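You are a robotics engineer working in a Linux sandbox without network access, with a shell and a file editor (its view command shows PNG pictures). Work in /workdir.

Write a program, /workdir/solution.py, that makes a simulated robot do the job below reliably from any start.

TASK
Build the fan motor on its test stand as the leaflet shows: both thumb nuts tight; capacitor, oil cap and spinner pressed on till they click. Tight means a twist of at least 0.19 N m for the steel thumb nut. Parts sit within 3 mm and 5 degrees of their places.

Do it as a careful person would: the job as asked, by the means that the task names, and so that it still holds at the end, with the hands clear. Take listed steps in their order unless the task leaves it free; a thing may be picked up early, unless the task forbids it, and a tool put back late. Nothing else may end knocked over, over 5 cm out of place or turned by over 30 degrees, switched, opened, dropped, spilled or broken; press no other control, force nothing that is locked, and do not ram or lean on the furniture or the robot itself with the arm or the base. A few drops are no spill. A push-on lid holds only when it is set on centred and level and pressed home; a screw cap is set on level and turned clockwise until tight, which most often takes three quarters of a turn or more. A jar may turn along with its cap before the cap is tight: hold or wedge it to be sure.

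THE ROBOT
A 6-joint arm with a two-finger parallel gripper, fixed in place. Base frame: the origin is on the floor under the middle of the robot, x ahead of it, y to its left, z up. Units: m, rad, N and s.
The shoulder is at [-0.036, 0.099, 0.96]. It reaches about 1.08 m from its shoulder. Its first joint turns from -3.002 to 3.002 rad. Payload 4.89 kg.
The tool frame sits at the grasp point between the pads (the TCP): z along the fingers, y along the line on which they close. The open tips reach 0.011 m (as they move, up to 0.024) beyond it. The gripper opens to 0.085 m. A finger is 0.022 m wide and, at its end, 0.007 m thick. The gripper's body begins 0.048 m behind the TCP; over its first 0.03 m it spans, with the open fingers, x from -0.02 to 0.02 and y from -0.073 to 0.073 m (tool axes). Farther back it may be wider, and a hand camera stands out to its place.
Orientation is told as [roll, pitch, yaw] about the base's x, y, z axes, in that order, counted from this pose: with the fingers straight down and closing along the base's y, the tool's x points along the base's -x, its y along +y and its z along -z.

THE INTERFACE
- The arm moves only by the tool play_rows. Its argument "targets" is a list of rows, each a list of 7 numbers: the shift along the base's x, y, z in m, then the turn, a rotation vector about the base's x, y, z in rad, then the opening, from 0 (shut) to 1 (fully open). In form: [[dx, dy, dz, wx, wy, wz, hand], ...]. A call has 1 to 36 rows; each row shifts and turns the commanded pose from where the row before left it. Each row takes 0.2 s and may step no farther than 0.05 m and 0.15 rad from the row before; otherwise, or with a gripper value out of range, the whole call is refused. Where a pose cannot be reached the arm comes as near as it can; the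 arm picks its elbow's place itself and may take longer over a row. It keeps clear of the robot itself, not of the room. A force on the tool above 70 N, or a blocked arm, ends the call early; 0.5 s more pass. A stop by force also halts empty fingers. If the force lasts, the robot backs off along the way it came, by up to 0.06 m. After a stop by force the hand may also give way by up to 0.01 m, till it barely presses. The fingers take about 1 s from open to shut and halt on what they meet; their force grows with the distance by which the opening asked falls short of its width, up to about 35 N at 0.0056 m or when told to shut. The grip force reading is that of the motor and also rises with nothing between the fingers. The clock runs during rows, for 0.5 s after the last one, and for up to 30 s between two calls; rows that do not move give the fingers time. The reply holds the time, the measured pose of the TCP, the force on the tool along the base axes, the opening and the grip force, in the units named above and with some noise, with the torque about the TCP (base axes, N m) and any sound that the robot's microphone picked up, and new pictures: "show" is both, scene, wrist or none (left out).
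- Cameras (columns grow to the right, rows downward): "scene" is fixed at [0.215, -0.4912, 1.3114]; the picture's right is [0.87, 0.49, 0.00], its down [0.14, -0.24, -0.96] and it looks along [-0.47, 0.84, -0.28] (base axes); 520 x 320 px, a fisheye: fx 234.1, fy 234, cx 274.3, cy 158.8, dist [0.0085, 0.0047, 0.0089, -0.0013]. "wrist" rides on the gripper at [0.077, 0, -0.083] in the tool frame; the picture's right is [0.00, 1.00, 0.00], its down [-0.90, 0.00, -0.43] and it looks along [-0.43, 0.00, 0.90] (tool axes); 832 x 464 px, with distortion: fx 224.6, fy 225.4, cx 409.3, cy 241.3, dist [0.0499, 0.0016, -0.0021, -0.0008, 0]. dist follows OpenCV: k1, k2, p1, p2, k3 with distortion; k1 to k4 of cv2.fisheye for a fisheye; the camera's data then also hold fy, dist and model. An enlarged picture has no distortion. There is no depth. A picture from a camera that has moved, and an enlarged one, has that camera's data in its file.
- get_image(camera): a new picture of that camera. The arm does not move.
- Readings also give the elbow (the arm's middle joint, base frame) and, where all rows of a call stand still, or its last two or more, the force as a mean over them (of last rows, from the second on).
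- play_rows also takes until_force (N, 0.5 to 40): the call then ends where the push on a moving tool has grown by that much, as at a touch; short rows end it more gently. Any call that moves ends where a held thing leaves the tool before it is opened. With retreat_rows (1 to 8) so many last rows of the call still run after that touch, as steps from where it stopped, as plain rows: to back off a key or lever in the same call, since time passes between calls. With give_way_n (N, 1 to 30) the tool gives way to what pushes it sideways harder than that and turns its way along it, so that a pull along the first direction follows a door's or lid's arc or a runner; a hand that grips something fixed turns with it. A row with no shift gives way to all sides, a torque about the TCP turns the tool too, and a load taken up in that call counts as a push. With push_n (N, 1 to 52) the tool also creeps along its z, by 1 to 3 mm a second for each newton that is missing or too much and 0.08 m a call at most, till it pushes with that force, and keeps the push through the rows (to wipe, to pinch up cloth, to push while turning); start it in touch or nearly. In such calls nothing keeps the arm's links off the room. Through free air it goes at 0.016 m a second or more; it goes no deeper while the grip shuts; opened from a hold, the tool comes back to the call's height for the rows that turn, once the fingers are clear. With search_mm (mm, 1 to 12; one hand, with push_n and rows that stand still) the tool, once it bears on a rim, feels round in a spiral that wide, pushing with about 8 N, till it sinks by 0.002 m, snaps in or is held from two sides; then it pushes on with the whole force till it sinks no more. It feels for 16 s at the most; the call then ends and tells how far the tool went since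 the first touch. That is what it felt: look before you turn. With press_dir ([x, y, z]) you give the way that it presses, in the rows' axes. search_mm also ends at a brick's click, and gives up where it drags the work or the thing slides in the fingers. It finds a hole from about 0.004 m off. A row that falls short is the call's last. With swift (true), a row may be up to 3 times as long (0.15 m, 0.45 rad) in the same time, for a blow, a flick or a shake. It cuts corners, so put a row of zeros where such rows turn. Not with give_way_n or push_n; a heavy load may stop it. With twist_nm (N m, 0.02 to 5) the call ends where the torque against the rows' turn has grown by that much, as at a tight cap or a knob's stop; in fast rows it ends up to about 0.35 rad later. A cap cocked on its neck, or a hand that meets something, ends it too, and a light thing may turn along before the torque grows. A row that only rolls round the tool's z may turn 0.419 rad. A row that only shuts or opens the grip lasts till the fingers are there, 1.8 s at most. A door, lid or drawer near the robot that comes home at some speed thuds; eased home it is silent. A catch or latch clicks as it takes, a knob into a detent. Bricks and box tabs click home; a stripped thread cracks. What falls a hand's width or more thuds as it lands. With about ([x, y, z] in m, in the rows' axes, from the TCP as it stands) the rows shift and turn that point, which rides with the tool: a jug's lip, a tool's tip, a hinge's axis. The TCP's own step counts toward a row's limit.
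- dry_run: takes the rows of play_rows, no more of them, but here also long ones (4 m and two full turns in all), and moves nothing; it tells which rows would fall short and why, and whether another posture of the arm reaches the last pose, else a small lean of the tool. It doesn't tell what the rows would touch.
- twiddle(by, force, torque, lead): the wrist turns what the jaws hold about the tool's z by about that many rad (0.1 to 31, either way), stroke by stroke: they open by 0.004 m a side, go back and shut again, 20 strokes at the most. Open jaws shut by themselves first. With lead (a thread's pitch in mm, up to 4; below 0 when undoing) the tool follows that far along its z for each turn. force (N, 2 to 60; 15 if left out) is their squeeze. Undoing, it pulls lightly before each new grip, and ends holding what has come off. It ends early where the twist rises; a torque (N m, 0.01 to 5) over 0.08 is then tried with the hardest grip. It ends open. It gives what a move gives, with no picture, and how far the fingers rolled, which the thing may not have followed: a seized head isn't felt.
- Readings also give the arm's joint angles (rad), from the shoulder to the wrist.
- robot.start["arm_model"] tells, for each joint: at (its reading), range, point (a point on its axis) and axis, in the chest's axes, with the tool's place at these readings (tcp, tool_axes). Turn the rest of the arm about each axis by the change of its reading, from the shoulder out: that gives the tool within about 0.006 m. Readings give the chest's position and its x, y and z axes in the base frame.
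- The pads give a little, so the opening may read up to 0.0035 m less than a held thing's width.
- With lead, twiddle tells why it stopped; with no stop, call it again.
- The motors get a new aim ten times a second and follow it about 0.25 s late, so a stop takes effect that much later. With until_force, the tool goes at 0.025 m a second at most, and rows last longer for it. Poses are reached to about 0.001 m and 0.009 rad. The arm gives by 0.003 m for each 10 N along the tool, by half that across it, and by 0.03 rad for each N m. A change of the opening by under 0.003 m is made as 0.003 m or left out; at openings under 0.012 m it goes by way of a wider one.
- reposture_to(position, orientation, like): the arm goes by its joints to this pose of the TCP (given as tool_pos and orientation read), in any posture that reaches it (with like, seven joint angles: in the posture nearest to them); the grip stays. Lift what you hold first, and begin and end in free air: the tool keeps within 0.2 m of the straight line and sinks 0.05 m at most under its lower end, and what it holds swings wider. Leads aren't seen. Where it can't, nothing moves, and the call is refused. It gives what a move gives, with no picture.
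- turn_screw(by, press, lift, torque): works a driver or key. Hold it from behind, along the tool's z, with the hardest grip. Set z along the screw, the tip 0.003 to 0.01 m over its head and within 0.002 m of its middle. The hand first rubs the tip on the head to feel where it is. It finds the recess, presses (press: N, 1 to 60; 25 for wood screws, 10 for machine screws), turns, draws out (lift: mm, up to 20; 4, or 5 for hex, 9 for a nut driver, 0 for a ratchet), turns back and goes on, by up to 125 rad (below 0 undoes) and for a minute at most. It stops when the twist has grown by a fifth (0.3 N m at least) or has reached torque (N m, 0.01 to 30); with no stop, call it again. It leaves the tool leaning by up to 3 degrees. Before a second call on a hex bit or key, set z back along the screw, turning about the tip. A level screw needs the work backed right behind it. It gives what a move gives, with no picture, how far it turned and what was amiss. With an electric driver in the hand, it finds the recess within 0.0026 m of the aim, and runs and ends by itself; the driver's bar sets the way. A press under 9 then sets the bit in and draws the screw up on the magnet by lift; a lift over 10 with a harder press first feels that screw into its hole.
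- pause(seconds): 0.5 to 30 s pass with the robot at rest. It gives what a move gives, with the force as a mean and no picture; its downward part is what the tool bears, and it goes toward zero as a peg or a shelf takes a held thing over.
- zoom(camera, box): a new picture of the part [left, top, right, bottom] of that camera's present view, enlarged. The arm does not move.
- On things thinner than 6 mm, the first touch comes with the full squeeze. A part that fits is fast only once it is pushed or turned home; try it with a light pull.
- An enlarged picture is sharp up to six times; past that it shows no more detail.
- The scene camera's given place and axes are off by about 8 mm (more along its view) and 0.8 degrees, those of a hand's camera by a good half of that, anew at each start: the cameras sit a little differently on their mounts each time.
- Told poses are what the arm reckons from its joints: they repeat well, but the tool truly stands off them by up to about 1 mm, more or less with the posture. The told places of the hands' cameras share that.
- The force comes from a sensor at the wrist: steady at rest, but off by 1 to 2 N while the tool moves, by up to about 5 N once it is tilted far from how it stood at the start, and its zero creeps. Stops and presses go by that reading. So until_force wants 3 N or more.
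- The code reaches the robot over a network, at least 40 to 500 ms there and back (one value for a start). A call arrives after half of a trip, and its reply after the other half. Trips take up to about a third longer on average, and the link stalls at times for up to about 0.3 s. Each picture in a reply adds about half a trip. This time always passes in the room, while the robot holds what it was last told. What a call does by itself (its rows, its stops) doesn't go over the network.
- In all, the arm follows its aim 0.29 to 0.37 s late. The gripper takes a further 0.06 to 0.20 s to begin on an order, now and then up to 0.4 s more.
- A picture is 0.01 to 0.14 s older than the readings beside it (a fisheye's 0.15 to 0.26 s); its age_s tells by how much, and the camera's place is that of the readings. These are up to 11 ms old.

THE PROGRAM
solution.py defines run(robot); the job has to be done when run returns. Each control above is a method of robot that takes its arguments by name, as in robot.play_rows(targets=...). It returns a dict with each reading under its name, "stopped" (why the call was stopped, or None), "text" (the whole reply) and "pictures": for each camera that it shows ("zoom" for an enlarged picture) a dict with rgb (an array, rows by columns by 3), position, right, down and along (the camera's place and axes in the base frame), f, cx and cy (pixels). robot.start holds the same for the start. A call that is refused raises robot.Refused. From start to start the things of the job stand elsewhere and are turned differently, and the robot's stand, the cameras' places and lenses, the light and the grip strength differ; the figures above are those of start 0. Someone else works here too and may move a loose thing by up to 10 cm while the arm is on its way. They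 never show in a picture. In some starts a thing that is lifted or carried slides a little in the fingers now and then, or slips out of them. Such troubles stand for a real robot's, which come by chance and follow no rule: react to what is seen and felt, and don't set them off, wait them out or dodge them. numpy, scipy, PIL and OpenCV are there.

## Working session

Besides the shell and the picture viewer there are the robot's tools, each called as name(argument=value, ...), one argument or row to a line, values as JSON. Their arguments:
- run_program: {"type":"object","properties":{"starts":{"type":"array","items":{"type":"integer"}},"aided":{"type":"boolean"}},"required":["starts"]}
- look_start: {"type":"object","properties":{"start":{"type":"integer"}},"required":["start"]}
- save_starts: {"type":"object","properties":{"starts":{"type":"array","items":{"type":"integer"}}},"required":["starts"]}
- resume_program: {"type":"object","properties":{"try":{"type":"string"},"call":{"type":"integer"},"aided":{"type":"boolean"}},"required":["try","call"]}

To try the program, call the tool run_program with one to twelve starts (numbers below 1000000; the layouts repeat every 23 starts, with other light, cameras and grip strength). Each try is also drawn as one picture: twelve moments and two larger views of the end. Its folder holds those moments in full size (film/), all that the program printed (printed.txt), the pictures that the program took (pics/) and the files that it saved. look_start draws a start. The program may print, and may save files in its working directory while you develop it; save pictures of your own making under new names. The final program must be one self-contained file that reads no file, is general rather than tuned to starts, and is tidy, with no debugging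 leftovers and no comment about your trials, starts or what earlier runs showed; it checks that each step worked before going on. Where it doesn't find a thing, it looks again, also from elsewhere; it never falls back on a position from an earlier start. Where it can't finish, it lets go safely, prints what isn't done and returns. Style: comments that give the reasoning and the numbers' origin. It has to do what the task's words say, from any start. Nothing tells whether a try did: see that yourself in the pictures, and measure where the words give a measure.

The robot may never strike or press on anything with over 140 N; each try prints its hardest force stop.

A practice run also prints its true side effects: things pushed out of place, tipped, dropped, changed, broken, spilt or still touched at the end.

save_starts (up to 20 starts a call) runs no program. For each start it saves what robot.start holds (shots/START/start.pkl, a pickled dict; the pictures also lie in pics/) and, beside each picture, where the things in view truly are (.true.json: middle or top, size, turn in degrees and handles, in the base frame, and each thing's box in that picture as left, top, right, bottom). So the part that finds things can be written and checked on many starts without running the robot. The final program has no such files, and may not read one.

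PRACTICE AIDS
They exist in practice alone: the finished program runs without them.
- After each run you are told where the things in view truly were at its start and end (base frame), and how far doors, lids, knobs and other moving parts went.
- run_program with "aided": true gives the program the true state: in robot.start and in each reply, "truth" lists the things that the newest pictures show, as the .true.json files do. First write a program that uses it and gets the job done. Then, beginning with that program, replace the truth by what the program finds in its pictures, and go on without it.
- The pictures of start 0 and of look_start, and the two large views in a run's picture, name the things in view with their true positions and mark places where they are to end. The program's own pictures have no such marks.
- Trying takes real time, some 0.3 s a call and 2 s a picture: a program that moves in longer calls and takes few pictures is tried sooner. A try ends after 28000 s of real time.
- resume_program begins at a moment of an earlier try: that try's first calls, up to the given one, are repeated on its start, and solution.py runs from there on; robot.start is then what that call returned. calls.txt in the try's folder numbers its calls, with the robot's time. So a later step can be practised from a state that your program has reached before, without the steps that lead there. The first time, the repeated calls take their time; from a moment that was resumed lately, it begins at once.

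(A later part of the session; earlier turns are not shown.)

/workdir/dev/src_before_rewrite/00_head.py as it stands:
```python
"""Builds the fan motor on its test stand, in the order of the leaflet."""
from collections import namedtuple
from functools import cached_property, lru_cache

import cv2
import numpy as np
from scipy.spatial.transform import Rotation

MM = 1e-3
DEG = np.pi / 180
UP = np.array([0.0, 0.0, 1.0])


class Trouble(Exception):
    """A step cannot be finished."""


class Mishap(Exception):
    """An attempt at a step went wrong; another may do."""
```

```bash
cd /workdir && cat src/00_head.py src/10_geom.py src/20_arm.py src/80_workplace.py
```

```text
"""Builds the fan motor on its test stand, in the order of the leaflet."""
from collections import namedtuple
from contextlib import suppress
from functools import cached_property, lru_cache

import cv2
import numpy as np
from scipy.spatial.transform import Rotation

MM = 1e-3
DEG = np.pi / 180
UP = np.array([0.0, 0.0, 1.0])


class Trouble(Exception):
    """A step cannot be finished."""


class Mishap(Exception):
    """An attempt at a step went wrong; another may do."""


# ------------------------------------------------------------------ geometry
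# Poses are 4 x 4 matrices. Most functions take stacks of them as well.

def unit(v):
    v = np.asarray(v, float)
    return v / np.maximum(np.linalg.norm(v, axis=-1, keepdims=True), 1e-12)


def dot(a, b):
    return np.sum(a * b, axis=-1)


def angle(a, b):
    return np.arccos(np.clip(dot(unit(a), unit(b)), -1, 1))


def heading(azimuth):
    return np.stack([np.cos(azimuth), np.sin(azimuth), 0 * np.asarray(azimuth)], -1)


def pose(R=None, p=(0, 0, 0)):
    R = np.eye(3) if R is None else np.asarray(R)
    p = np.asarray(p, float)
    T = np.zeros(np.broadcast_shapes(R.shape[:-2], p.shape[:-1]) + (4, 4))
    T[..., :3, :3], T[..., :3, 3], T[..., 3, 3] = R, p, 1
    return T


def turn(rotvec):
    return Rotation.from_rotvec(rotvec).as_matrix()


def spin(yaw):
    return pose(turn(np.multiply.outer(yaw, UP)))


def shift(x=0.0, y=0.0, z=0.0):
    return pose(p=(x, y, z))


def inv(T):
    return np.linalg.inv(T)


def apply(T, points):
    return points @ np.swapaxes(T[..., :3, :3], -1, -2) + T[..., None, :3, 3]


def at(T, point):
    return T[..., :3, :3] @ np.asarray(point, float) + T[..., :3, 3]


def frame(z, x):
    """The rotation with this z axis whose x axis is nearest to x."""
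    z = unit(z)
    y = unit(np.cross(z, x))
    return np.stack(np.broadcast_arrays(np.cross(y, z), y, z), -1)


def swing(a, b):
    """The smallest rotation that takes direction a to direction b."""
    return turn(unit(np.cross(a, b)) * angle(a, b)[..., None])


def rotvec(R):
    return Rotation.from_matrix(R).as_rotvec()


def tool_axes(yaw, lean=0.0, toward=None):
    """Fingers down and the camera looking toward yaw, then leant toward an azimuth."""
    side = heading((yaw if toward is None else toward) - np.pi / 2)
    return turn(side * lean) @ frame(-UP, -heading(yaw))


# ------------------------------------------------------------------- the arm

FULL_OPENING = 0.0852
STIFFNESS = 3800                           # N/m: how hard the arm resists being pushed aside
CAMERA = np.array([0.077, 0.0, -0.083])    # the hand camera's nominal place on the tool


def tip_reach(opening):
    """How far the finger tips stand beyond the TCP: they swing on 57 mm links."""
    return np.interp(opening, [0.02, 0.038, 0.05, 0.06, 0.073, FULL_OPENING],
                     [0.0244, 0.0231, 0.0213, 0.0192, 0.0156, 0.0111])


class Kinematics:
    """Closed-form inverse kinematics for the elbow-up, wrist-down posture."""

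    def __init__(self, start):
        model = start["arm_model"]
        point = np.array(model["point"]) + start["chest position"]
        axis = np.array(model["axis"])
        tcp = np.array(model["tcp"]) + start["chest position"]
        self.base = point[0]
        self.upper, self.fore = (np.linalg.norm(np.cross(point[k + 1] - point[k], axis[1]))
                                 for k in (2, 3))
        self.offset = (tcp - self.base) @ axis[1]
        self.wrist = abs((tcp - point[4]) @ axis[5])
        self.hand = (tcp - point[5]) @ axis[6]
        self.limits = np.array(model["range"])[[0, 1, 3, 4, 5, 6]]

    def solve(self, T):
        """Joint angles, the reach to spare (m), and the hand's, wrist's and elbow's joints."""
        z = T[..., :3, 2]
        centre = T[..., :3, 3] - self.hand * z
        rel = centre - self.base
        q1 = np.arctan2(rel[..., 1], rel[..., 0]) - np.arcsin(
            np.minimum(self.offset / np.hypot(rel[..., 0], rel[..., 1]), 1))
        out, side = heading(q1), heading(q1 + np.pi / 2)
        back = unit(np.cross(side, z))
        wrist = centre + self.wrist * back
        r, h = dot(wrist - self.base, out), wrist[..., 2] - self.base[2]
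        a, b = self.upper, self.fore
        q3 = np.arccos(np.clip((r * r + h * h - a * a - b * b) / (2 * a * b), -1, 1))
        q2 = np.arctan2(r, h) - np.arctan2(b * np.sin(q3), a + b * np.cos(q3))
        q4 = q2 + q3 + np.arctan2(-back[..., 2], -dot(back, out))
        q6 = np.arctan2(dot(T[..., :3, 0], np.cross(z, back)), dot(T[..., :3, 0], back))
        elbow = self.base + a * (np.sin(q2)[..., None] * out + np.cos(q2)[..., None] * UP)
        joints = np.stack([q1, q2, q3, q4, angle(side, z), q6], -1)
        return joints, a + b - np.hypot(r, h), (centre, wrist, wrist - self.offset * side, elbow)

    def reaches(self, T, spare=0.004):
        joints, left, _ = self.solve(T)
        inside = (joints > self.limits[:, 0] + 0.06) & (joints < self.limits[:, 1] - 0.12)
        return inside.all(-1) & (left > spare) & (np.sin(joints[..., 4]) > 0.4)

    def with_roll(self, p, z, roll):
        """The tool pose at p that points along z with the last joint at this angle."""
        T = pose(frame(z, np.array([1.0, 0.0, 0.0])), p)
        return T @ spin(roll - self.solve(T)[0][..., 5])

    def drawn_in(self, T, spare=0.006):
        """The same pose, moved toward the shoulder as far as it is out of reach."""
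        T = T.copy()
        for _ in range(4):
            lack = np.maximum(spare - self.solve(T)[1], 0)
            T[..., :3, 3] -= 1.1 * lack[..., None] * unit((T[..., :3, 3] - self.base) * [1, 1, 0])
        return T

    def between(self, A, B, step=0.04, swivel=0.12):
        """Poses from A to B; the last joint runs evenly, so it never crosses its stop."""
        roll_a, roll_b = self.solve(A)[0][5], self.solve(B)[0][5]
        sweep = np.hypot(angle(A[:3, 2], B[:3, 2]), roll_b - roll_a)
        span = np.linalg.norm(B[:3, 3] - A[:3, 3])
        count = int(np.ceil(max(span / step, (sweep + 1.6 * span) / swivel, 1e-6)))
        k = np.arange(1, count + 1)[:, None] / count
        path = self.with_roll(A[:3, 3] * (1 - k) + B[:3, 3] * k, A[:3, 2] * (1 - k) + B[:3, 2] * k,
                              roll_a + k[:, 0] * (roll_b - roll_a))
        path[:-1] = self.drawn_in(path[:-1], min(0.006, self.solve(A)[1], self.solve(B)[1]))
        return path

    def azimuth(self, point):
        rel = np.asarray(point)[..., :2] - self.base[:2]
        return np.arctan2(rel[..., 1], rel[..., 0])


class Arm:
    """Moves the tool. Every move starts from the measured pose, so errors never add up."""

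    def __init__(self, robot):
        self.robot = robot
        self.kin = Kinematics(robot.start)
        self.reading = robot.start
        self.opening = FULL_OPENING
        self.clicks = 0

    @property
    def tool(self):
        turned = Rotation.from_euler("xyz", self.reading["orientation"]).as_matrix()
        return pose(turned @ np.diag([-1.0, 1.0, -1.0]), self.reading["tool_pos"])

    @property
    def width(self):
        return self.reading["width"]

    @property
    def force(self):
        return np.array(self.reading["force"])

    def row(self, step=(0, 0, 0), swivel=(0, 0, 0)):
        return [*map(float, step), *map(float, swivel), float(min(self.opening / FULL_OPENING, 1))]

    def rows(self, path, start=None):
        rows, last = [], self.tool if start is None else start
        for T in path:
            step, swivel = T[:3, 3] - last[:3, 3], rotvec(T[:3, :3] @ last[:3, :3].T)
            count = 1 + int(max(np.linalg.norm(step) / 0.049, np.linalg.norm(swivel) / 0.148))
            rows += [self.row(step / count, swivel / count)] * count
            last = T
        return rows

    def play(self, rows, **options):
        """Plays rows; tells whether they ran to their end."""
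        for k in range(0, len(rows), 36):
            self.reading = self.robot.play_rows(targets=rows[k:k + 36], **options)
            self.clicks += sum(line.startswith("heard") and ("snap" in line or "click" in line)
                               for line in self.reading["text"].splitlines())
            if self.reading["stopped"]:
                return False
        return True

    def follow(self, *stations, step=0.04, **options):
        path, last = [], self.tool
        for T in stations:
            path += list(self.kin.between(last, T, step))
            last = T
        return not path or self.play(self.rows(path) + [self.row()], **options)

    def nudge(self, move):
        return self.follow(pose(p=move) @ self.tool, step=0.006)

    def lower(self, depth, force):
        """Goes straight down until it meets a force. A stop comes 0.25 s late, so at this
        pace, 4 mm a second, the force overshoots by only some 3 N."""
        count = int(np.ceil(depth / (0.8 * MM)))
        return self.play([self.row(-depth / count * UP)] * count, until_force=force)

    def grip(self, opening):
        self.opening = opening
        self.play([self.row()] * 2)


# -------------------------------------------------------------- the workplace

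def aimed(axes, point, distance, pitch, side=0.0):
    """The tool pose with these axes whose camera sees a point so far off, and so far from the
    tool's z toward the fingers and sideways."""
    return pose(axes, point - axes @ (distance * unit([-np.tan(pitch), np.tan(side), 1]) + CAMERA))


class Workplace:
    """What is where on the bench, as the hand camera shows it, and the ways over it."""

    def __init__(self, robot):
        self.robot, self.arm = robot, Arm(robot)
        self.kin = self.arm.kin
        self.lens = robot.start["pictures"]["wrist"]
        self.camera = inv(self.arm.tool) @ told_pose(self.lens)
        self.mount_error = np.eye(4)
        # A first guess for a bench of the usual height; the calibration measures it.
        self.bench = self.kin.base[2] - 0.2
        self.finger_offset = 0.0
        self.things = []
        self.cast = self.ground = self.stand = self.mapped = None

    def others(self, thing):
        return [other for other in self.things if other is not thing]

    def loose(self, kind=None):
        return [t for t in self.things if not (t.fitted or t.kind.fixed) and kind in (None, t.kind)]

    def terrain(self, without=None):
        state = [thing.pose.tobytes() for thing in self.others(without)]
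        if self.mapped is None or self.mapped[0] != state:
            self.mapped = state, Terrain(self.kin, self.ground, self.others(without))
        return self.mapped[1]

    def route(self, goal, load=(), without=None):
        """Three legs to a pose: up, across and down, as low as hand and load can go. A part that
        slips from the fingers then has no long fall."""
        def column(T, top):
            rises = np.linspace(0, top - T[2, 3], int((top - T[2, 3]) / 0.025) + 2)
            return self.kin.drawn_in(pose(p=np.outer(rises, UP)) @ T, min(0.006, self.kin.solve(T)[1]))

        terrain, here = self.terrain(without), self.arm.tool
        lots = [(np.vstack([ANY_HAND.lots[2][0], ANY_HAND.fingers.cover(10 * MM), *load]), 2)]
        for top in max(here[2, 3], goal[2, 3]) + np.arange(0, 0.3, 0.015):
            up, down = column(here, top), column(goal, top)[::-1]
            across = np.vstack([up[-1:], self.kin.between(up[-1], down[0], 0.015, 0.06)])
            if (terrain.room(shift(z=-0.006) @ across, lots) == 4).all():
                break
        return [leg[1:] if np.ptp(leg, axis=0).max() > 0.1 * MM else [] for leg in (up, [up[-1], down[0]], down)]

    def travel(self, goal, opening=FULL_OPENING):
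        """Takes the empty hand to a pose in free air. The fingers move once they are clear."""
        arm = self.arm
        for _ in range(3):
            up, across, down = self.route(goal)
            if arm.follow(*up):
                if opening != arm.opening:
                    arm.grip(opening)
                if arm.follow(*across) and arm.follow(*down):
                    return
        raise Mishap("the arm stopped on its way: " + arm.reading["stopped"])

    def snap(self, point, radius):
        """An enlarged picture of a ball."""
        lens, size = self.lens, np.array(self.lens["rgb"].shape[1::-1])
        q = at(inv(self.arm.tool @ self.camera), point)
        flat = q[:2] / q[2]
        middle = flat * (1 + lens["dist"][0] * flat @ flat) * lens["f"] + (lens["cx"], lens["cy"])
        half = size * np.clip(lens["f"] * radius / q[2] / size[1], 1 / 12, 0.48)
        middle = np.clip(middle, half, size - half)
        reply = self.robot.zoom(camera="wrist", box=[float(v) for v in (*(middle - half), *(middle + half))])
        gap = round(self.arm.width / MM)
        return View(reply["pictures"]["zoom"], self.mount_error, [(hand_of(gap, gap).fingers, self.arm.tool)])

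    def look(self, point, radius, distance, count=2, target=None):
        """Views of a ball from as different sides as reach, room and clear sight allow."""
        azimuth = self.kin.azimuth(point)
        poses = np.array([aimed(tool_axes(azimuth + yaw * DEG, lean * DEG, azimuth), point, distance + more,
                                pitch * DEG, side * DEG)
                          for yaw in (-70, -35, 0, 35, 70) for lean in (0, 15, 30) for more in (0, 0.07)
                          for pitch in (-4, 11) for side in (-28, 0, 28)])
        sights = at(poses, CAMERA) - point
        cost = self.terrain().rate(shift(z=-0.015) @ poses, ANY_HAND.lots, 0.03)
        cost += 15 * np.linalg.norm(sights, axis=1) + np.linalg.norm(poses[:, :3, 3] - self.arm.tool[:3, 3], axis=1)
        if target is not None:
            # Only what stands well beside the target counts as being in the way.
            lines = point + unit(sights)[:, None] * np.arange(0.015, 0.2, 0.003)[:, None]
            terrain = self.terrain(target)
            cost += 0.4 * np.minimum((terrain.limits[1][terrain.index(lines)] > lines[..., 2]).sum(1), 8)
        if not np.isfinite(cost).any():
            raise Mishap("the camera cannot be brought to look there")
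        spread = 7 * np.minimum(angle(sights[:, None], sights), 45 * DEG)
        chosen = list(np.unravel_index((cost[:, None] + cost - spread).argmin(), spread.shape))
        while len(chosen) < count:
            chosen.append((cost - 2 * spread[chosen].min(0)).argmin())
        views = []
        while chosen:
            chosen.sort(key=lambda k: -np.linalg.norm(poses[k] - self.arm.tool))
            self.travel(poses[chosen.pop()])
            views.append(self.snap(point, radius))
        return views

    def spot(self, radius, azimuth):
        return self.kin.base * [1, 1, 0] + radius * heading(azimuth) + self.bench * UP

    def overlook(self, T, point, radius):
        """A view from a pose that is higher than anything on the bench."""
        if self.ground:
            self.travel(self.kin.drawn_in(T))
        else:
            self.arm.follow(self.kin.drawn_in(T))
        return self.snap(point, radius)

    def face_stand(self):
        """The azimuth of the stand, from wide views to either side of where the arm starts."""
        first, best = self.kin.azimuth(self.arm.tool[:3, 3]), (0, None)
        for azimuth in first + np.array([0, -35, 35, -70, 70]) * DEG:
            T = pose(tool_axes(azimuth, 10 * DEG), self.spot(0.56, azimuth) + 0.39 * UP)
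            view = self.overlook(T, at(T @ self.camera, UP), 0.92)
            best = max(best, spot_stand(view, self.bench), key=lambda found: found[0])
            if best[0] > 0.45:
                break
        if best[0] < 0.2:
            raise Trouble("the test stand is nowhere to be seen")
        return self.kin.azimuth(best[1])

    def sweep(self, azimuth, span=35 * DEG, outward=0.0):
        """Views along three arcs, which cover all of the bench that the arm reaches."""
        views = []
        for radius, lean, pitch, distance, count, way in (
                (0.6, 0, 3, 0.37, 5, 1), (0.745, 4, 7, 0.38, 6, -1), (0.89, 17, 10, 0.41, 7, 1)):
            for a in azimuth + way * np.linspace(-span, span, count):
                point = self.spot(radius + outward, a)
                T = aimed(tool_axes(a, lean * DEG), point, distance, pitch * DEG)
                views.append(self.overlook(T, point, 0.42 * distance))
        return views

    def survey(self):
        """Calibrates the camera and finds stand, boards and kit."""
        azimuth = self.face_stand()
        views, point = self.sweep(azimuth), self.spot(0.71, azimuth)
        # The calibration needs the same place seen with the hand turned and leant every way.
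        for yaw, lean, toward in ((100, 0, 0), (55, 35, 55), (0, -15, 0), (0, 35, 0), (-55, 35, -55), (-100, 0, 0)):
            axes = tool_axes(azimuth + yaw * DEG, lean * DEG, azimuth + toward * DEG)
            views.append(self.overlook(aimed(axes, point, 0.33 if lean > 0 else 0.31, 5 * DEG), point, 0.135))
        self.mount_error, self.bench = calibrate(views, self.bench)
        self.stand = Search(views, self.bench, cast_by_bench([view.rgb for view in views])).slab(STAND)
        if self.stand is None:
            raise Trouble("the test stand was not recognised")
        self.cast = cast_by_stand(views, self.stand.pose)
        search = Search(views, self.bench, self.cast, [self.stand])
        search.complete([(board, 1) for board in BOARDS])
        search.complete(KIT)
        self.things, self.ground = search.known, Ground(self.kin, search, self.stand.centre)

    def measure_fingers(self):
        """The fingers meet up to 1.5 mm beside the told TCP. They mirror each other, and so
        does the brightness across their front faces; the mirror line is their middle."""
        self.arm.grip(25 * MM)
        tips = self.arm.tool @ shift(z=tip_reach(self.arm.width))
        view = self.snap(at(tips, -0.015 * UP), 0.035)
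        front = np.mgrid[11:12, -25:25:501j, -30:-7:47j][:, 0].T * MM
        steps = abs(np.gradient(sample(view.tone, view.project(apply(tips, front))).mean((0, 2))))
        self.finger_offset = (np.convolve(steps, steps)[440:561].argmax() - 60) * 0.05 * MM

    def take_stock(self):
        """Looks closer at doubtful parts, and for missing ones: the hand must keep clear of them
        long before their turn. What is not found now is sought again then."""
        for thing in self.loose():
            if thing.support < thing.kind.clear and not self.confirm(thing):
                self.things.remove(thing)
        for kind, count in KIT:
            for _ in range(count - len(self.loose(kind))):
                with suppress(Trouble):
                    self.seek(kind)

    def seek(self, kind, near=None):
        """Looks for a part that is not where it was: round about, then over all the bench."""
        azimuth = self.kin.azimuth(self.stand.centre)
        for views_of, stray in ((lambda: self.look(near * [1, 1, 0] + self.bench * UP, 0.17, 0.34, 4), 0.3),
                                (lambda: self.sweep(azimuth), 0.25),
                                (lambda: self.sweep(azimuth, 48 * DEG, -0.04), 0.5))[near is None:]:
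            for thing in Search(views_of(), self.bench, self.cast, self.things, stray, kind).find(kind, 1, True):
                self.things.append(thing)
                if self.confirm(thing):
                    return thing
                self.things.remove(thing)
        raise Trouble(f"no {kind.name} was found")

    def close_views(self, thing, count):
        shape = thing.kind.shape
        return self.look(at(thing.pose, shape.middle), shape.radius + 0.022, 0.19 + shape.radius / 2, count, thing)

    def confirm(self, thing):
        """Measures a loose part from close by; tells whether it is still there."""
        kind = thing.kind
        views = self.close_views(thing, 3 if kind.vague > 5 * DEG else 2)
        search = Search(views, self.bench, self.cast, self.others(thing), sought=kind)
        found = search.recognise(kind, thing.centre, [], [thing.pose])
        if found is None or found.support < kind.clear:
            found = search.recognise(kind, thing.centre, np.vstack(kind.tilts), [thing.pose])
        if found:
            thing.pose, thing.support = found.pose, found.support
        return found is not None

    def track(self, thing):
        """A loose part as it lies now, wherever it has got to."""
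        if thing in self.things and self.confirm(thing):
            return thing
        self.things = self.others(thing)
        return self.seek(thing.kind, thing.centre)

    def fit_stand(self, views):
        return fit_edges(STAND.shape, self.stand.pose, views, 3 * MM, FLAT,
                         screens(self.stand.centre, 0.1, self.others(self.stand)))

    def move_stand(self, T):
        """The stand is not fixed to the bench; all that is fitted goes with it."""
        for thing in self.things:
            if thing.fitted:
                thing.pose = T @ inv(self.stand.pose) @ thing.pose
        self.stand.pose = T

    def inspect(self, height=0.0):
        """Views of the motor about a height; they tell anew where the stand is, and the end of the shaft."""
        for _ in range(3):
            views = self.look(at(self.stand.pose, np.clip(height, 0.06, 0.095) * UP), 0.1, 0.25)
            T, support = self.fit_stand(views)
            if support > 0.7 * STAND.clear:
                break
            found = Search(self.look(self.stand.centre, 0.21, 0.42, 4), self.bench, self.cast).slab(STAND)
            self.move_stand((found or self.stand).pose)
        else:
            raise Trouble("the test stand cannot be made out")
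        self.move_stand(T)
        for rotor in (t for t in self.things if t.fitted and t.kind is ROTOR):
            rotor.pose = self.fit_rotor(views, rotor).pose
        return views

    def fit_rotor(self, views, rotor):
        """Until the upper bearing is in, the rotor leans in the lower one by up to 4 degrees."""
        pivot = at(self.stand.pose @ ROTOR_STEP.place, 0.01 * UP)
        hiding, fits = screens(pivot, 0.1, self.others(rotor)), []
        for lean in (0 * UP, *(2.4 * DEG * heading(np.arange(6) * np.pi / 3))):
            T = pose(turn(lean), pivot) @ shift(z=-0.01)
            play = play_of(ROTOR.shape, T, pivot, np.diag([0.4, 0.4, 2]) * MM, 3 * DEG * np.eye(3)[:2])
            fits.append(Thing(ROTOR, *fit_edges(ROTOR.shape, T, views, 3 * MM, play, hiding)))
        return max(fits, key=lambda fit: fit.support)
```

```bash
cd /workdir && cat src/50_parts.py src/60_room.py src/70_steps.py
```

```text
# ----------------------------------------------------------------- the parts
# Sizes in mm, measured on the parts themselves. Each part's origin is the middle of its foot
# as it sits in the motor, and brackets and stator have their holes on the x axis.

STUDS = (-36, 36)
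SOCKET = (64, -40)


class Kind:
    """A kind of part.

    colour, patch: it shows a patch of this colour and radius (mm) around its core.
    clear: the share of its edges that shows at least when it is in plain view.
    folds: it looks the same after a turn about z by 2 pi / folds (0: by any turn).
    reversible: it may go in either way up. fixed: it stands flat on the bench.
    vague: by how many degrees the pictures may mislead about its tilt.
    """

    def __init__(self, name, shape, colour, patch, clear, folds=0, reversible=False, fixed=False,
                 core=None, vague=2.5):
        self.name, self.shape, self.colour = name, shape, colour
        self.patch, self.clear, self.vague = patch * MM, clear, vague * DEG
        self.folds, self.reversible, self.fixed = folds, reversible, fixed
        self.core = shape.middle if core is None else core * MM * UP
        # Ranges of tilt, in lots; the likelier lots are searched first.
        if fixed:
            lots = [[(0, 0)]]
        elif folds:
            lots = [[(0, 20)], [(20, 60)], [(60, 100)]] + [[(100, 180)]] * (not reversible)
        else:
            lots = [[(0, 0), (0, 180)]]
        self.tilts = [np.array(lot) * DEG for lot in lots]

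    def turns(self, least, most):
        """Rotations that cover all tilts between two angles, finely enough for a scan."""
        fine = np.clip(6 * MM / self.shape.radius, 4 * DEG, 15 * DEG)
        step = 1.8 * fine if self.folds else fine
        most = min(most, 90 * DEG) if self.reversible else most
        axes = [np.cos(tilt) * UP + np.sin(tilt) * heading(azimuth)
                for tilt in np.linspace(least, most, int(np.ceil((most - least) / step)) + 1)
                for azimuth in np.linspace(0, 2 * np.pi, int(2 * np.pi * np.sin(tilt) / step) + 1, False)]
        tilts = swing(UP, np.array(axes) + [1e-6, 0, 0])
        yaws = np.arange(0, 2 * np.pi / self.folds, fine) if self.folds else np.zeros(1)
        return (tilts[:, None] @ spin(yaws)[:, :3, :3]).reshape(-1, 3, 3)


def ring(radius, height, bore):
    return Shape([(0, 0, radius, 0, height)], lines=[circle(bore, 0), circle(bore, height)])


def bracket(plate, posts):
    """A plate 6 thick with a bearing seat on top and a post round each hole."""
    seat = plate + 12
    return Shape([(x, 0, 7, *posts) for x in STUDS] + [(0, 0, 12, plate + 6, seat)],
                 [(octagon(88, 36), plate, plate + 6)],
                 lines=[circle(3.45, z, x) for x in STUDS for z in (0, max(posts[1], plate + 6))]
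                 + [circle(8.05, seat), circle(4.7, plate)])


def blade(quarter):
    edge = np.array([(13, 5.6, 5.3), (30, 20.4, 5.7), (47, 34.4, 6.8), (59, 37.2, 7.3),
                     (69.3, 27.6, 4.7), (74.2, 15, 2.5)])
    rim = np.vstack([edge[:1], edge * [1, -1, -1], [(76, 0, 0)], edge[::-1]]) + 10.5 * UP
    return apply(spin(quarter * np.pi / 2), rim)


STAND = Kind("test stand", Shape(
    [(x, 0, 2.9, 13, 103.5) for x in STUDS] + [(*SOCKET, 16.5, 13, 23.8)],
    [(octagon(169.6, 120), 0, 13)], lines=[circle(13.2, 23.8) + [*SOCKET, 0]]),
    "slate", 60, 0.58, folds=1, fixed=True, core=4)
# The two boards that the parts are laid out on, with their pegs, rails, posts and block.
BOARDS = (
    Kind("stator board", Shape(
        [(x, -100, 2.5, 9, 17) for x in (-90, -30, 30, 90)] + [(x, -35, 7, 9, 15) for x in (-90, -30)],
        [(octagon(240, 249.6), 0, 9)] + [(octagon(8, 50) + (x, -35), 9, 16) for x in (38, 82)]),
        "pine", 90, 0.4, folds=1, fixed=True, core=2),
    Kind("rotor board", Shape(
        [(-90, 0.5, 3, 9, 17), (40, 55.5, 2.7, 9, 19.5)],
        [(octagon(249.6, 269), 0, 9), (octagon(50, 50) + (-90, 76), 9, 30.5)],
        lines=[circle(6.5, 30.5) + (-90, 76, 0)]), "pine", 90, 0.4, folds=1, fixed=True, core=2))
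CAPACITOR = Kind("capacitor", Shape(
    [(0, 0, 13, 0.6, 39.3)], lines=[circle(13, 21.6), circle(13, 32), circle(11.1, 39.9)]),
    "blue", 20, 0.62)
MOUNT = Kind("rubber mount", ring(9, 14, 3.4), "grey", 9, 0.7, reversible=True)
REAR = Kind("red bracket", bracket(0, (6, 24)), "red", 30, 0.65, folds=2, core=8)
BEARING = Kind("bearing", ring(7.8, 14, 4.1), "bronze", 8, 0.7, reversible=True)
FELT = Kind("felt ring", ring(14, 7, 8.1), "white", 14, 0.8, reversible=True)
STATOR = Kind("stator", Shape(
    [(0, 0, 27.7, 0.5, 7), (0, 0, 27.7, 25, 31.5)], [(octagon(86, 58, 15), 7, 25)],
    lines=[circle(3.45, z, x) for x in STUDS for z in (7, 25)] + [circle(21.3, z) for z in (0.5, 31.5)]),
    "copper", 34, 0.55, folds=2, reversible=True, core=20)
ROTOR = Kind("rotor", Shape(
    [(0, 0, 3.6, 0, 19), (0, 0, 18.6, 19, 43), (0, 0, 3.8, 43, 81), (0, 0, 2.7, 81, 120)]),
    "grey", 22, 0.47, core=33)
SPACER = Kind("spacer", ring(7.1, 11, 4.2), "yellow", 8, 0.7, reversible=True)
FRONT = Kind("silver bracket", bracket(15, (0, 15)), "grey", 30, 0.62, folds=2, core=16)
NUT = Kind("thumb nut", Shape(
    [(0, 0, 7, 0, 8), (0, 0, 12.5, 8, 19)], lines=[circle(3.2, 0), circle(3.2, 19)]),
    "grey", 12, 0.68, core=13)
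CAP = Kind("oil cap", Shape(
    [(0, 0, 17.15, 0, 17)], lines=[circle(4.8, 17), circle(14.5, 0)]), "grey", 17, 0.75)
FAN = Kind("fan blade", Shape(
    [(0, 0, 15, 0, 28)], lines=[circle(3, 0), circle(3, 28)], sheets=[blade(k) for k in range(4)]),
    "teal", 65, 0.62, folds=4, core=5)
SPINNER = Kind("spinner", Shape(
    [(0, 0, 11, 0, 11.5)], dome=(11, 11.5, 20.3), lines=[circle(3, 0)]), "white", 11, 0.62,
    vague=22)

# The kit in the order of search: bold and plain things first, so that they cannot be taken for others.
KIT = ((FAN, 1), (REAR, 1), (CAPACITOR, 1), (SPACER, 1), (FELT, 2), (STATOR, 1), (FRONT, 1),
       (CAP, 1), (ROTOR, 1), (NUT, 2), (MOUNT, 2), (SPINNER, 1), (BEARING, 2))


# --------------------------------------------------------- room for the hand

class Hand:
    """The hand in the tool frame, with its fingers anywhere between two openings (mm).

    Sizes of fingers and palm are those of the robot's description; links, camera and the
    housings behind them were measured in pictures of the hand.
    """

    def __init__(self, narrow, wide):
        def pair(depth, inner, outer, low, high):
            outline = octagon(depth, outer - inner)
            return [(outline + (0, side * (inner + outer) / 2), low, high) for side in (-1, 1)]

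        front, back = tip_reach(np.array([narrow, wide]) * MM) / MM
        inner, outer = narrow / 2, wide / 2
        self.fingers = Shape(blocks=pair(22, inner, outer + 7.5, back - 9, front)
                             + pair(22, inner, outer + 14, back - 38, back - 9))
        self.body = Shape([(0, 0, 38, -200, -92)], pair(40, inner + 2, outer + 33, -48, back - 38) + [
            (octagon(40, 132 + wide / 4), -92, -48), (octagon(25, 28) + (-42.5, 0), -119, -83),
            (octagon(64, 28) + (68, 0), -115, -83)])
        corners = [[*corner, front * MM] for block in self.fingers.blocks[:2] for corner in block[0]]
        # Lots of points, each with the step in Terrain.MARGINS that it starts at. The few
        # corners of the tips come first, since they rule out most poses.
        self.lots = [(np.array(corners), 0), (self.fingers.cover(4 * MM), 0), (self.body.cover(10 * MM), 2)]


hand_of = lru_cache(maxsize=None)(Hand)
ANY_HAND = Hand(0, FULL_OPENING / MM)


class Ground:
    """The bench without the kit: its height with what stands on it, and where it is bare."""

    def __init__(self, kin, search, middle):
        self.level, views = search.bench, search.views
        self.grid = grid = Grid(middle - 0.62, middle + 0.62, 1.5 * MM)

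        def agreed(mask_of, least_width):
            masks = [np.uint8(mask_of(view, search.paint[view])) for view in views]
            cells = np.uint8(search.share(masks, self.level, grid) > 0.5)
            cells = cv2.morphologyEx(cells, cv2.MORPH_CLOSE, disc(4))
            return cv2.morphologyEx(cells, cv2.MORPH_OPEN, disc(least_width / 2 / grid.cell))

        # The leaflet and the old fan's housing are brighter in all colours than wood is in red.
        bright = 0.85 * np.median([np.median(view.rgb[..., 0]) for view in views])
        tall = agreed(lambda v, paint: search.backdrop[v] & ~paint["teal"] & (v.rgb.min(2) > bright), 0.012)
        boxes = agreed(lambda v, paint: search.backdrop[v] & paint["red"], 0.03)
        self.bare = agreed(lambda v, paint: paint["wood"], 0.02)
        # Seen from the robot, tall things hide all behind their foot. Behind it they are taken
        # to rise like the leaflet, which leans back by 20 degrees and is 0.26 m high.
        polar = dict(center=tuple(grid.cells(kin.base)), maxRadius=1000)
        tall, bare = (cv2.warpPolar(mask, (1000, 3600), flags=cv2.WARP_FILL_OUTLIERS, **polar)
                      for mask in (tall, self.bare))
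        behind = np.cumsum(np.maximum.accumulate(tall & (np.cumsum(bare, 1) > 60), 1), 1) * grid.cell
        rise = cv2.warpPolar(np.float32(np.minimum(behind / np.tan(20 * DEG), 0.28)), grid.shape[::-1],
                             flags=cv2.WARP_INVERSE_MAP | cv2.WARP_FILL_OUTLIERS, **polar)
        self.top = np.float32(self.level + np.maximum(rise, 0.06 * boxes))


class Terrain:
    """The height of everything on the bench, cell by cell. All counts as solid down to the
    bench, so from a pose that has room the way straight up is free as well."""

    MARGINS = np.array([1.5, 3, 4.5, 7.5, 10.5, 15]) * MM    # sideways
    HEADROOM = np.array([1.5, 1.5, 2, 2.5, 4, 6]) * MM       # and upward, with each of them
    JOINT = 0.058                                            # radius of the wrist's housings

    def __init__(self, kin, ground, things):
        self.kin, self.ground, self.grid, self.top = kin, ground, ground.grid, ground.top.copy()
        for thing in things:
            skin = thing.skin
            np.maximum.at(self.top.ravel(), self.index(skin), skin[:, 2])
        self.top = cv2.morphologyEx(self.top, cv2.MORPH_CLOSE, np.ones((3, 3)))
        self.limits = [(cv2.dilate(self.top, disc(round(margin / self.grid.cell))) + headroom).ravel()
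                       for margin, headroom in zip(self.MARGINS, self.HEADROOM)]
        span = 2 * int(self.JOINT / self.grid.cell) + 1
        self.joint_limit = cv2.dilate(self.top, np.ones((span, span))).ravel() + self.JOINT

    def index(self, points):
        rows, columns = self.grid.shape
        u, v = (np.clip((points[..., k] - self.grid.origin[k]) / self.grid.cell + 0.5, 0, size - 1)
                .astype(int) for k, size in enumerate((columns, rows)))
        return v * columns + u

    def room(self, poses, lots):
        """For each tool pose, how many of four growing margins hand and arm keep."""
        centre, wrist, beside, elbow = self.kin.solve(poses)[2]
        joints = np.stack([centre, wrist, (wrist + beside) / 2]
                          + [beside + k * (elbow - beside) for k in (0, 0.2, 0.4)], 1)
        room = 4 * (joints[..., 2] > self.joint_limit[self.index(joints)]).all(1)
        # This is the planner's inner loop: single precision, and straight into cell numbers.
        rows, columns = self.grid.shape
        to_cells = np.diag([1 / self.grid.cell] * 2 + [1, 1]) @ shift(*(self.grid.cell / 2 - self.grid.origin))
        placing = np.float32(np.swapaxes(to_cells @ poses, 0, 1)[:3])
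        for points, first in lots:
            alive, points = np.flatnonzero(room), np.float32(np.c_[points, np.ones(len(points))].T)
            for chunk in np.array_split(alive, len(alive) * points.shape[1] // 50000 + 1):
                u, v, z = placing[:, chunk] @ points
                cells = np.int32(v.clip(0, rows - 1)) * columns + np.int32(u.clip(0, columns - 1))
                for level in (3, 2, 1, 0):
                    hit = (z <= self.limits[first + level].take(cells)).any(1)
                    chunk, z, cells = chunk[hit], z[hit], cells[hit]
                    room[chunk] = np.minimum(room[chunk], level)
        return room

    def rate(self, poses, lots, rise, budget=np.inf):
        """The cost of tool poses: infinite where they collide, where the arm cannot also reach so
        far above them, or beyond a budget. One unit is a slight drawback, five a grave one."""
        flat = poses.reshape(-1, 4, 4)
        budget = np.broadcast_to(budget, poses.shape[:-2]).ravel()
        lean = angle(flat[:, :3, 2], -UP)
        cost = np.where(lean < 72 * DEG, 1.5 * (lean / (45 * DEG)) ** 3, np.inf)
        fit = np.flatnonzero(cost < budget)
        raised = shift(z=rise) @ flat[fit]
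        joints, left, _ = self.kin.solve(raised)
        cost[fit] += np.where(self.kin.reaches(flat[fit]) & self.kin.reaches(raised),
                              0.2 * abs(joints[:, 5]) + 2 * np.maximum(1 - left / 0.025, 0), np.inf)
        fit = cost < budget
        cost[fit] += np.array([np.inf, 4, 1.5, 0.5, 0])[self.room(flat[fit], lots)]
        return np.where(fit, cost, np.inf).reshape(poses.shape[:-2])

    def free_spots(self, radius, count=4):
        """Bare places in easy reach where a part may be put down, with their costs."""
        flat = self.ground.bare & (self.top < self.ground.level + 3 * MM)
        free = cv2.distanceTransform(flat, cv2.DIST_L2, 5)[::6, ::6].ravel() * self.grid.cell
        spots = self.grid.points(np.argwhere(np.ones_like(flat[::6, ::6]))[:, ::-1] * 6, self.ground.level)
        reach = np.linalg.norm((spots - self.kin.base)[:, :2], axis=1)
        cost = np.where(free > radius + 0.02, 25 * np.maximum(0.11 - free, 0) + 8 * abs(reach - 0.72), np.inf)
        chosen = []
        while len(chosen) < count and cost.min() < 4:
            chosen.append((spots[cost.argmin()], cost.min()))
            cost[np.linalg.norm(spots - chosen[-1][0], axis=1) < 0.08] = np.inf
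        return chosen


# -------------------------------------------------------------------- grasps

GAP = 3.5    # mm between an open pad and the part


class Grip:
    """A way to pinch a part, in mm: across its y between two heights, where it is so wide and
    flat for such a length; or, endwise, across its z on faces of that width.

    give: how far a soft part is squashed. cost: as in Terrain.rate.
    """

    def __init__(self, kind, width, low, high, length=0, give=0, endwise=False, cost=0):
        self.kind, self.length, self.endwise, self.cost = kind, length, endwise, cost
        self.face = 0.7 * np.array([width, width]) if endwise else np.array([length, high - low])
        self.frame = pose(turn([np.pi / 2 * endwise, 0, 0]), (low + high) / 2 * MM * UP)
        width = high - low if endwise else width
        self.span = (width - give, width + 2 * GAP)
        self.width, self.opening = width * MM, (width + 2 * GAP) * MM
        # Only when told to shut do the fingers press with their whole force.
        self.shut = (width - give) * MM if give else 0.0

    @property
    def hand(self):
        return hand_of(*self.span)

    @cached_property
    def grasps(self):
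        """Tool poses in the part's frame and their costs, best first."""
        pitches = np.array([0, 6, 12, 18, 25, 32, 40, 48, 55, 62, 68, 75, 90, 105, 120, 135, 150, 165])
        pitches = np.r_[pitches, -pitches[1:], 180] if self.kind.folds or not self.endwise else [0, 180]
        pitch, aside, depth = (v.ravel() for v in np.meshgrid(
            np.multiply(pitches, DEG), np.arange(-12, 13, 3.0), np.arange(-15, 22, 1.0)))
        axes = turn(np.outer(np.pi - pitch, [0, 1, 0]))
        tips = aside[:, None] * axes[..., 0] + depth[:, None] * axes[..., 2]
        # Where the face meets the pad, which is 22 wide and 37 long.
        across, up = (9j, 13j) if self.face[0] else (1j, 41j)
        face = np.mgrid[-0.5:0.5:across, 0:1, -0.5:0.5:up].reshape(3, -1).T * np.insert(self.face, 1, 0)
        x, z = (axes[..., k] @ face.T - reach[:, None] for k, reach in ((0, aside), (2, depth)))
        met = (abs(x) < 11) & (z < 0) & (z > -37)
        overlap = np.where(met, face[:, 2], -99).max(1) - np.where(met, face[:, 2], 99).min(1)
        off = abs(np.sum(x * met, 1)) / np.maximum(met.sum(1), 1)
        cost = (self.cost + 0.4 * (min(self.face[1], 13) - np.minimum(overlap, 13)) + 0.12 * off
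                + 0.03 * (abs(aside) + abs(depth - self.face[1] / 2)) + 0.8 * abs(pitch) * (not self.endwise))
        good = (overlap >= 3.2) & (off < 7.5) & (z.max(1) > -self.face[1] - 6) & (z.min(1) < -3)
        grasps = self.frame @ pose(axes[good], tips[good] * MM) @ shift(z=-tip_reach(self.width))
        # What hangs behind the fingers cannot be seen by the hand camera.
        cost = cost[good] + 80 * np.maximum(-at(inv(grasps), self.kind.shape.middle)[:, 0] - 8 * MM, 0)
        if self.endwise or self.kind.folds and not self.length:
            # The hand may come round the other way, and on a round hub from any side.
            turns = [pose(turn([np.pi, 0, 0]), 2 * self.frame[:3, 3])] if self.endwise else spin(
                np.arange(45, 360 / self.kind.folds, 45) * DEG)
            grasps = np.vstack([grasps] + [T @ grasps for T in turns])
            cost = np.tile(cost, len(turns) + 1)
        order = np.argsort(cost)
        return grasps[order], cost[order]

    def fits(self, grasps):
        """Whether the hand meets the part with the pads' faces only."""
        hand = hand_of(self.width / MM + 1, self.span[1])
        skin = apply(inv(grasps), self.kind.shape.sparse)
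        return ~(hand.fingers.contains(skin, 0.3 * MM) | hand.body.contains(skin, 2 * MM)).any(-1)


NUT_GRIP = Grip(NUT, 25, 8, 19)
GRIPS = (
    Grip(CAPACITOR, 26, 1, 39), Grip(CAPACITOR, 26, 0, 40, endwise=True),
    Grip(MOUNT, 18, 0, 14, give=4.5), Grip(MOUNT, 18, 0, 14, give=4, endwise=True),
    Grip(REAR, 36, 0, 6, length=88), Grip(REAR, 24, 6, 12, cost=2), Grip(REAR, 24, 0, 12, endwise=True, cost=3),
    Grip(BEARING, 15.6, 0, 14), Grip(BEARING, 15.6, 0, 14, endwise=True),
    Grip(FELT, 28, 0, 7, give=4.5), Grip(STATOR, 58, 7, 25, length=56),
    Grip(ROTOR, 5.4, 81, 120), Grip(ROTOR, 7.6, 43, 81), Grip(ROTOR, 37.2, 19, 43),
    Grip(SPACER, 14.2, 0, 11), Grip(SPACER, 14.2, 0, 11, endwise=True),
    Grip(FRONT, 36, 15, 21, length=88), Grip(FRONT, 24, 21, 27, cost=2),
    Grip(FRONT, 24, 15, 27, endwise=True, cost=3),
    NUT_GRIP, Grip(NUT, 14, 0, 19, endwise=True),
    Grip(CAP, 34.3, 0, 17), Grip(FAN, 30, 0, 28), Grip(SPINNER, 22, 0, 11.5))

Move = namedtuple("Move", "cost price grip start pick goal place")


def likenesses(kind, flips=False):
    """The moves that leave a part looking the same."""
    turns = spin(np.linspace(0, 2 * np.pi, kind.folds or 24, endpoint=False))
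    if flips and kind.reversible:
        return np.vstack([turns, turns @ pose(turn([np.pi, 0, 0]), kind.shape.height * UP)])
    return turns


def way_out(tool):
    """The steepest way up that runs along the pads, so that open fingers leave a part untouched."""
    closing = tool[..., :3, 1]
    return unit(UP - closing * closing[..., 2:])


def best_move(terrain, thing, goals, rise, shunned=()):
    """The best way to take a thing to one of some (poses, cost) goals in one grasp, or None.

    The arm must reach so far above the goal, too. Picks like the shunned ones are avoided.
    """
    def rate(poses, grip, rise, budget):
        slant = abs(poses[..., 2, 1])
        cost = terrain.rate(poses, grip.hand.lots, rise, budget - 6 * slant) + 6 * slant
        askew = np.isfinite(cost) & (slant > 0.1)
        backed = pose(p=0.02 * way_out(poses[askew])) @ poses[askew]
        cost[askew] += np.where(terrain.room(backed, grip.hand.lots) > 0, 0, np.inf)
        return cost

    starts = thing.pose @ likenesses(thing.kind, flips=True)
    ends = np.vstack([poses for poses, _ in goals])
    prices = np.concatenate([[price] * len(poses) for poses, price in goals])[:, None]
    best = None
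    for grip in (grip for grip in GRIPS if grip.kind is thing.kind):
        for first in range(0, len(grip.grasps[0]), 40):
            grasps, cost = (v[first:first + 40] for v in grip.grasps)
            # Gains of less than a fifth of a unit are not worth the search.
            budget = (best.cost - 0.2 if best else np.inf) - cost
            if budget[0] < prices.min():
                break
            picks = starts[:, None] @ grasps
            taking = rate(picks, grip, 0.035, budget - prices.min())
            for tried in shunned:
                taking += 3 * (np.linalg.norm(picks[..., :3, :3] - tried[:3, :3], axis=(2, 3)) < 0.6)
            usable = np.flatnonzero(np.isfinite(taking).any(0))
            giving = prices + rate(ends[:, None] @ grasps[usable], grip, rise,
                                   budget[usable] - taking[:, usable].min(0) - prices)
            total = cost[usable] + taking[:, usable].min(0) + giving.min(0)
            for n in total.argsort():
                if total[n] < (best.cost if best else np.inf) and grip.fits(grasps[usable[n]]):
                    k = usable[n]
                    i, j = taking[:, k].argmin(), giving[:, n].argmin()
                    best = Move(total[n], prices[j, 0], grip, starts[i], picks[i, k], ends[j], ends[j] @ grasps[k])
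    return best


def stopovers(terrain, thing):
    """Poses in which a part may be put down to be taken anew, with their costs."""
    kind, goals = thing.kind, []
    yaws = spin(np.arange(0, 360, 15) * DEG)
    for spot, cost in terrain.free_spots(kind.shape.radius):
        attitudes = [] if kind is ROTOR else [(yaws, 0)]
        if not kind.folds and kind.shape.height < 21 * MM:
            # A squat part topples beyond some 45 degrees, so from 25 it settles on its foot.
            attitudes += [(yaws @ pose(turn([0, side * 25 * DEG, 0])), 1.5) for side in (-1, 1)]
        for aside in (-45, 0, 45):
            # Failing that it may lie with its top toward the robot, where a leaning hand comes from.
            facing = terrain.kin.azimuth(spot) + np.pi + aside * DEG
            lying = (spin(facing - np.arctan2(*thing.pose[1::-1, 2])) @ thing.pose if kind.folds
                     else pose(frame(heading(facing), UP)))
            attitudes.append((lying @ likenesses(kind), 6 + abs(aside) / 45))
        for poses, price in attitudes:
            foot = at(poses, kind.shape.middle)
            foot[:, 2] = apply(poses[0], kind.shape.sparse)[:, 2].min()
            goals.append((pose(p=spot - foot) @ poses, cost + price))
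    return goals


def plan(terrain, thing, goals, rise, shunned=()):
    """The next move toward some goals, and whether it gets there; else it is a stopover."""
    direct = best_move(terrain, thing, goals, rise, shunned)
    # A part whose tilt cannot be seen well is first stood on the bench, which sets it upright.
    sure = thing.kind.vague < 5 * DEG or angle(thing.pose[:3, 2], UP) < 1 * DEG
    if direct and direct.cost < 9 and sure:
        return direct, True
    stop = best_move(terrain, thing, stopovers(terrain, thing), 0.03, shunned)
    if stop and direct and sure:
        onward = best_move(terrain, Thing(thing.kind, stop.goal), goals, rise)
        if not onward or stop.cost - stop.price + onward.cost > direct.cost:
            stop = None
    return (stop, False) if stop else (direct, True)


# ---------------------------------------------------------------- the leaflet

class Step:
    """A part and its place on the stand, in mm.

    z: the height of its foot when it is home. entry: the same when it first meets stud, shaft
    or seat. slides: it may be let go this far above home, where the palm would meet the stud's
    or the shaft's end, and slides the rest. turns: the last stretch, which it is screwed down.
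    """

    def __init__(self, kind, z, entry, x=0, y=0, on_shaft=False, slides=0, clicks=False, turns=0):
        self.kind, self.on_shaft, self.clicks = kind, on_shaft, clicks
        self.place = shift(x * MM, y * MM, z * MM)
        self.rise, self.slides, self.turns = (entry - z) * MM, slides * MM, turns * MM

    def goals(self, stand):
        """Where the part may be let go, with the costs."""
        above = np.arange(0, self.slides + 1e-6, 4 * MM)
        return [(stand @ self.place @ shift(z=self.turns + z) @ likenesses(self.kind), (z > 0) + 60 * z)
                for z in above]


ROTOR_STEP = Step(ROTOR, 29.5, 57.5)
STEPS = (
    Step(CAPACITOR, 13.5, 23.5, *SOCKET, clicks=True),
    *(Step(MOUNT, 13.5, 104, x, slides=16) for x in STUDS),
    Step(REAR, 27.5, 104),
    Step(BEARING, 33.2, 39.5),
    Step(FELT, 39.5, 47.2),
    Step(STATOR, 45, 97),
    ROTOR_STEP,
    Step(SPACER, 72.5, 150, on_shaft=True, slides=12),
    Step(FRONT, 69.5, 135, on_shaft=True),
    *(Step(NUT, 91, 104, x, turns=5.3) for x in STUDS),
    Step(BEARING, 91, 150, on_shaft=True),
    Step(FELT, 97, 150, on_shaft=True),
    Step(CAP, 90.3, 150, on_shaft=True, clicks=True),
    Step(FAN, 111.2, 150, on_shaft=True),
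    Step(SPINNER, 141, 150, on_shaft=True, clicks=True))
```

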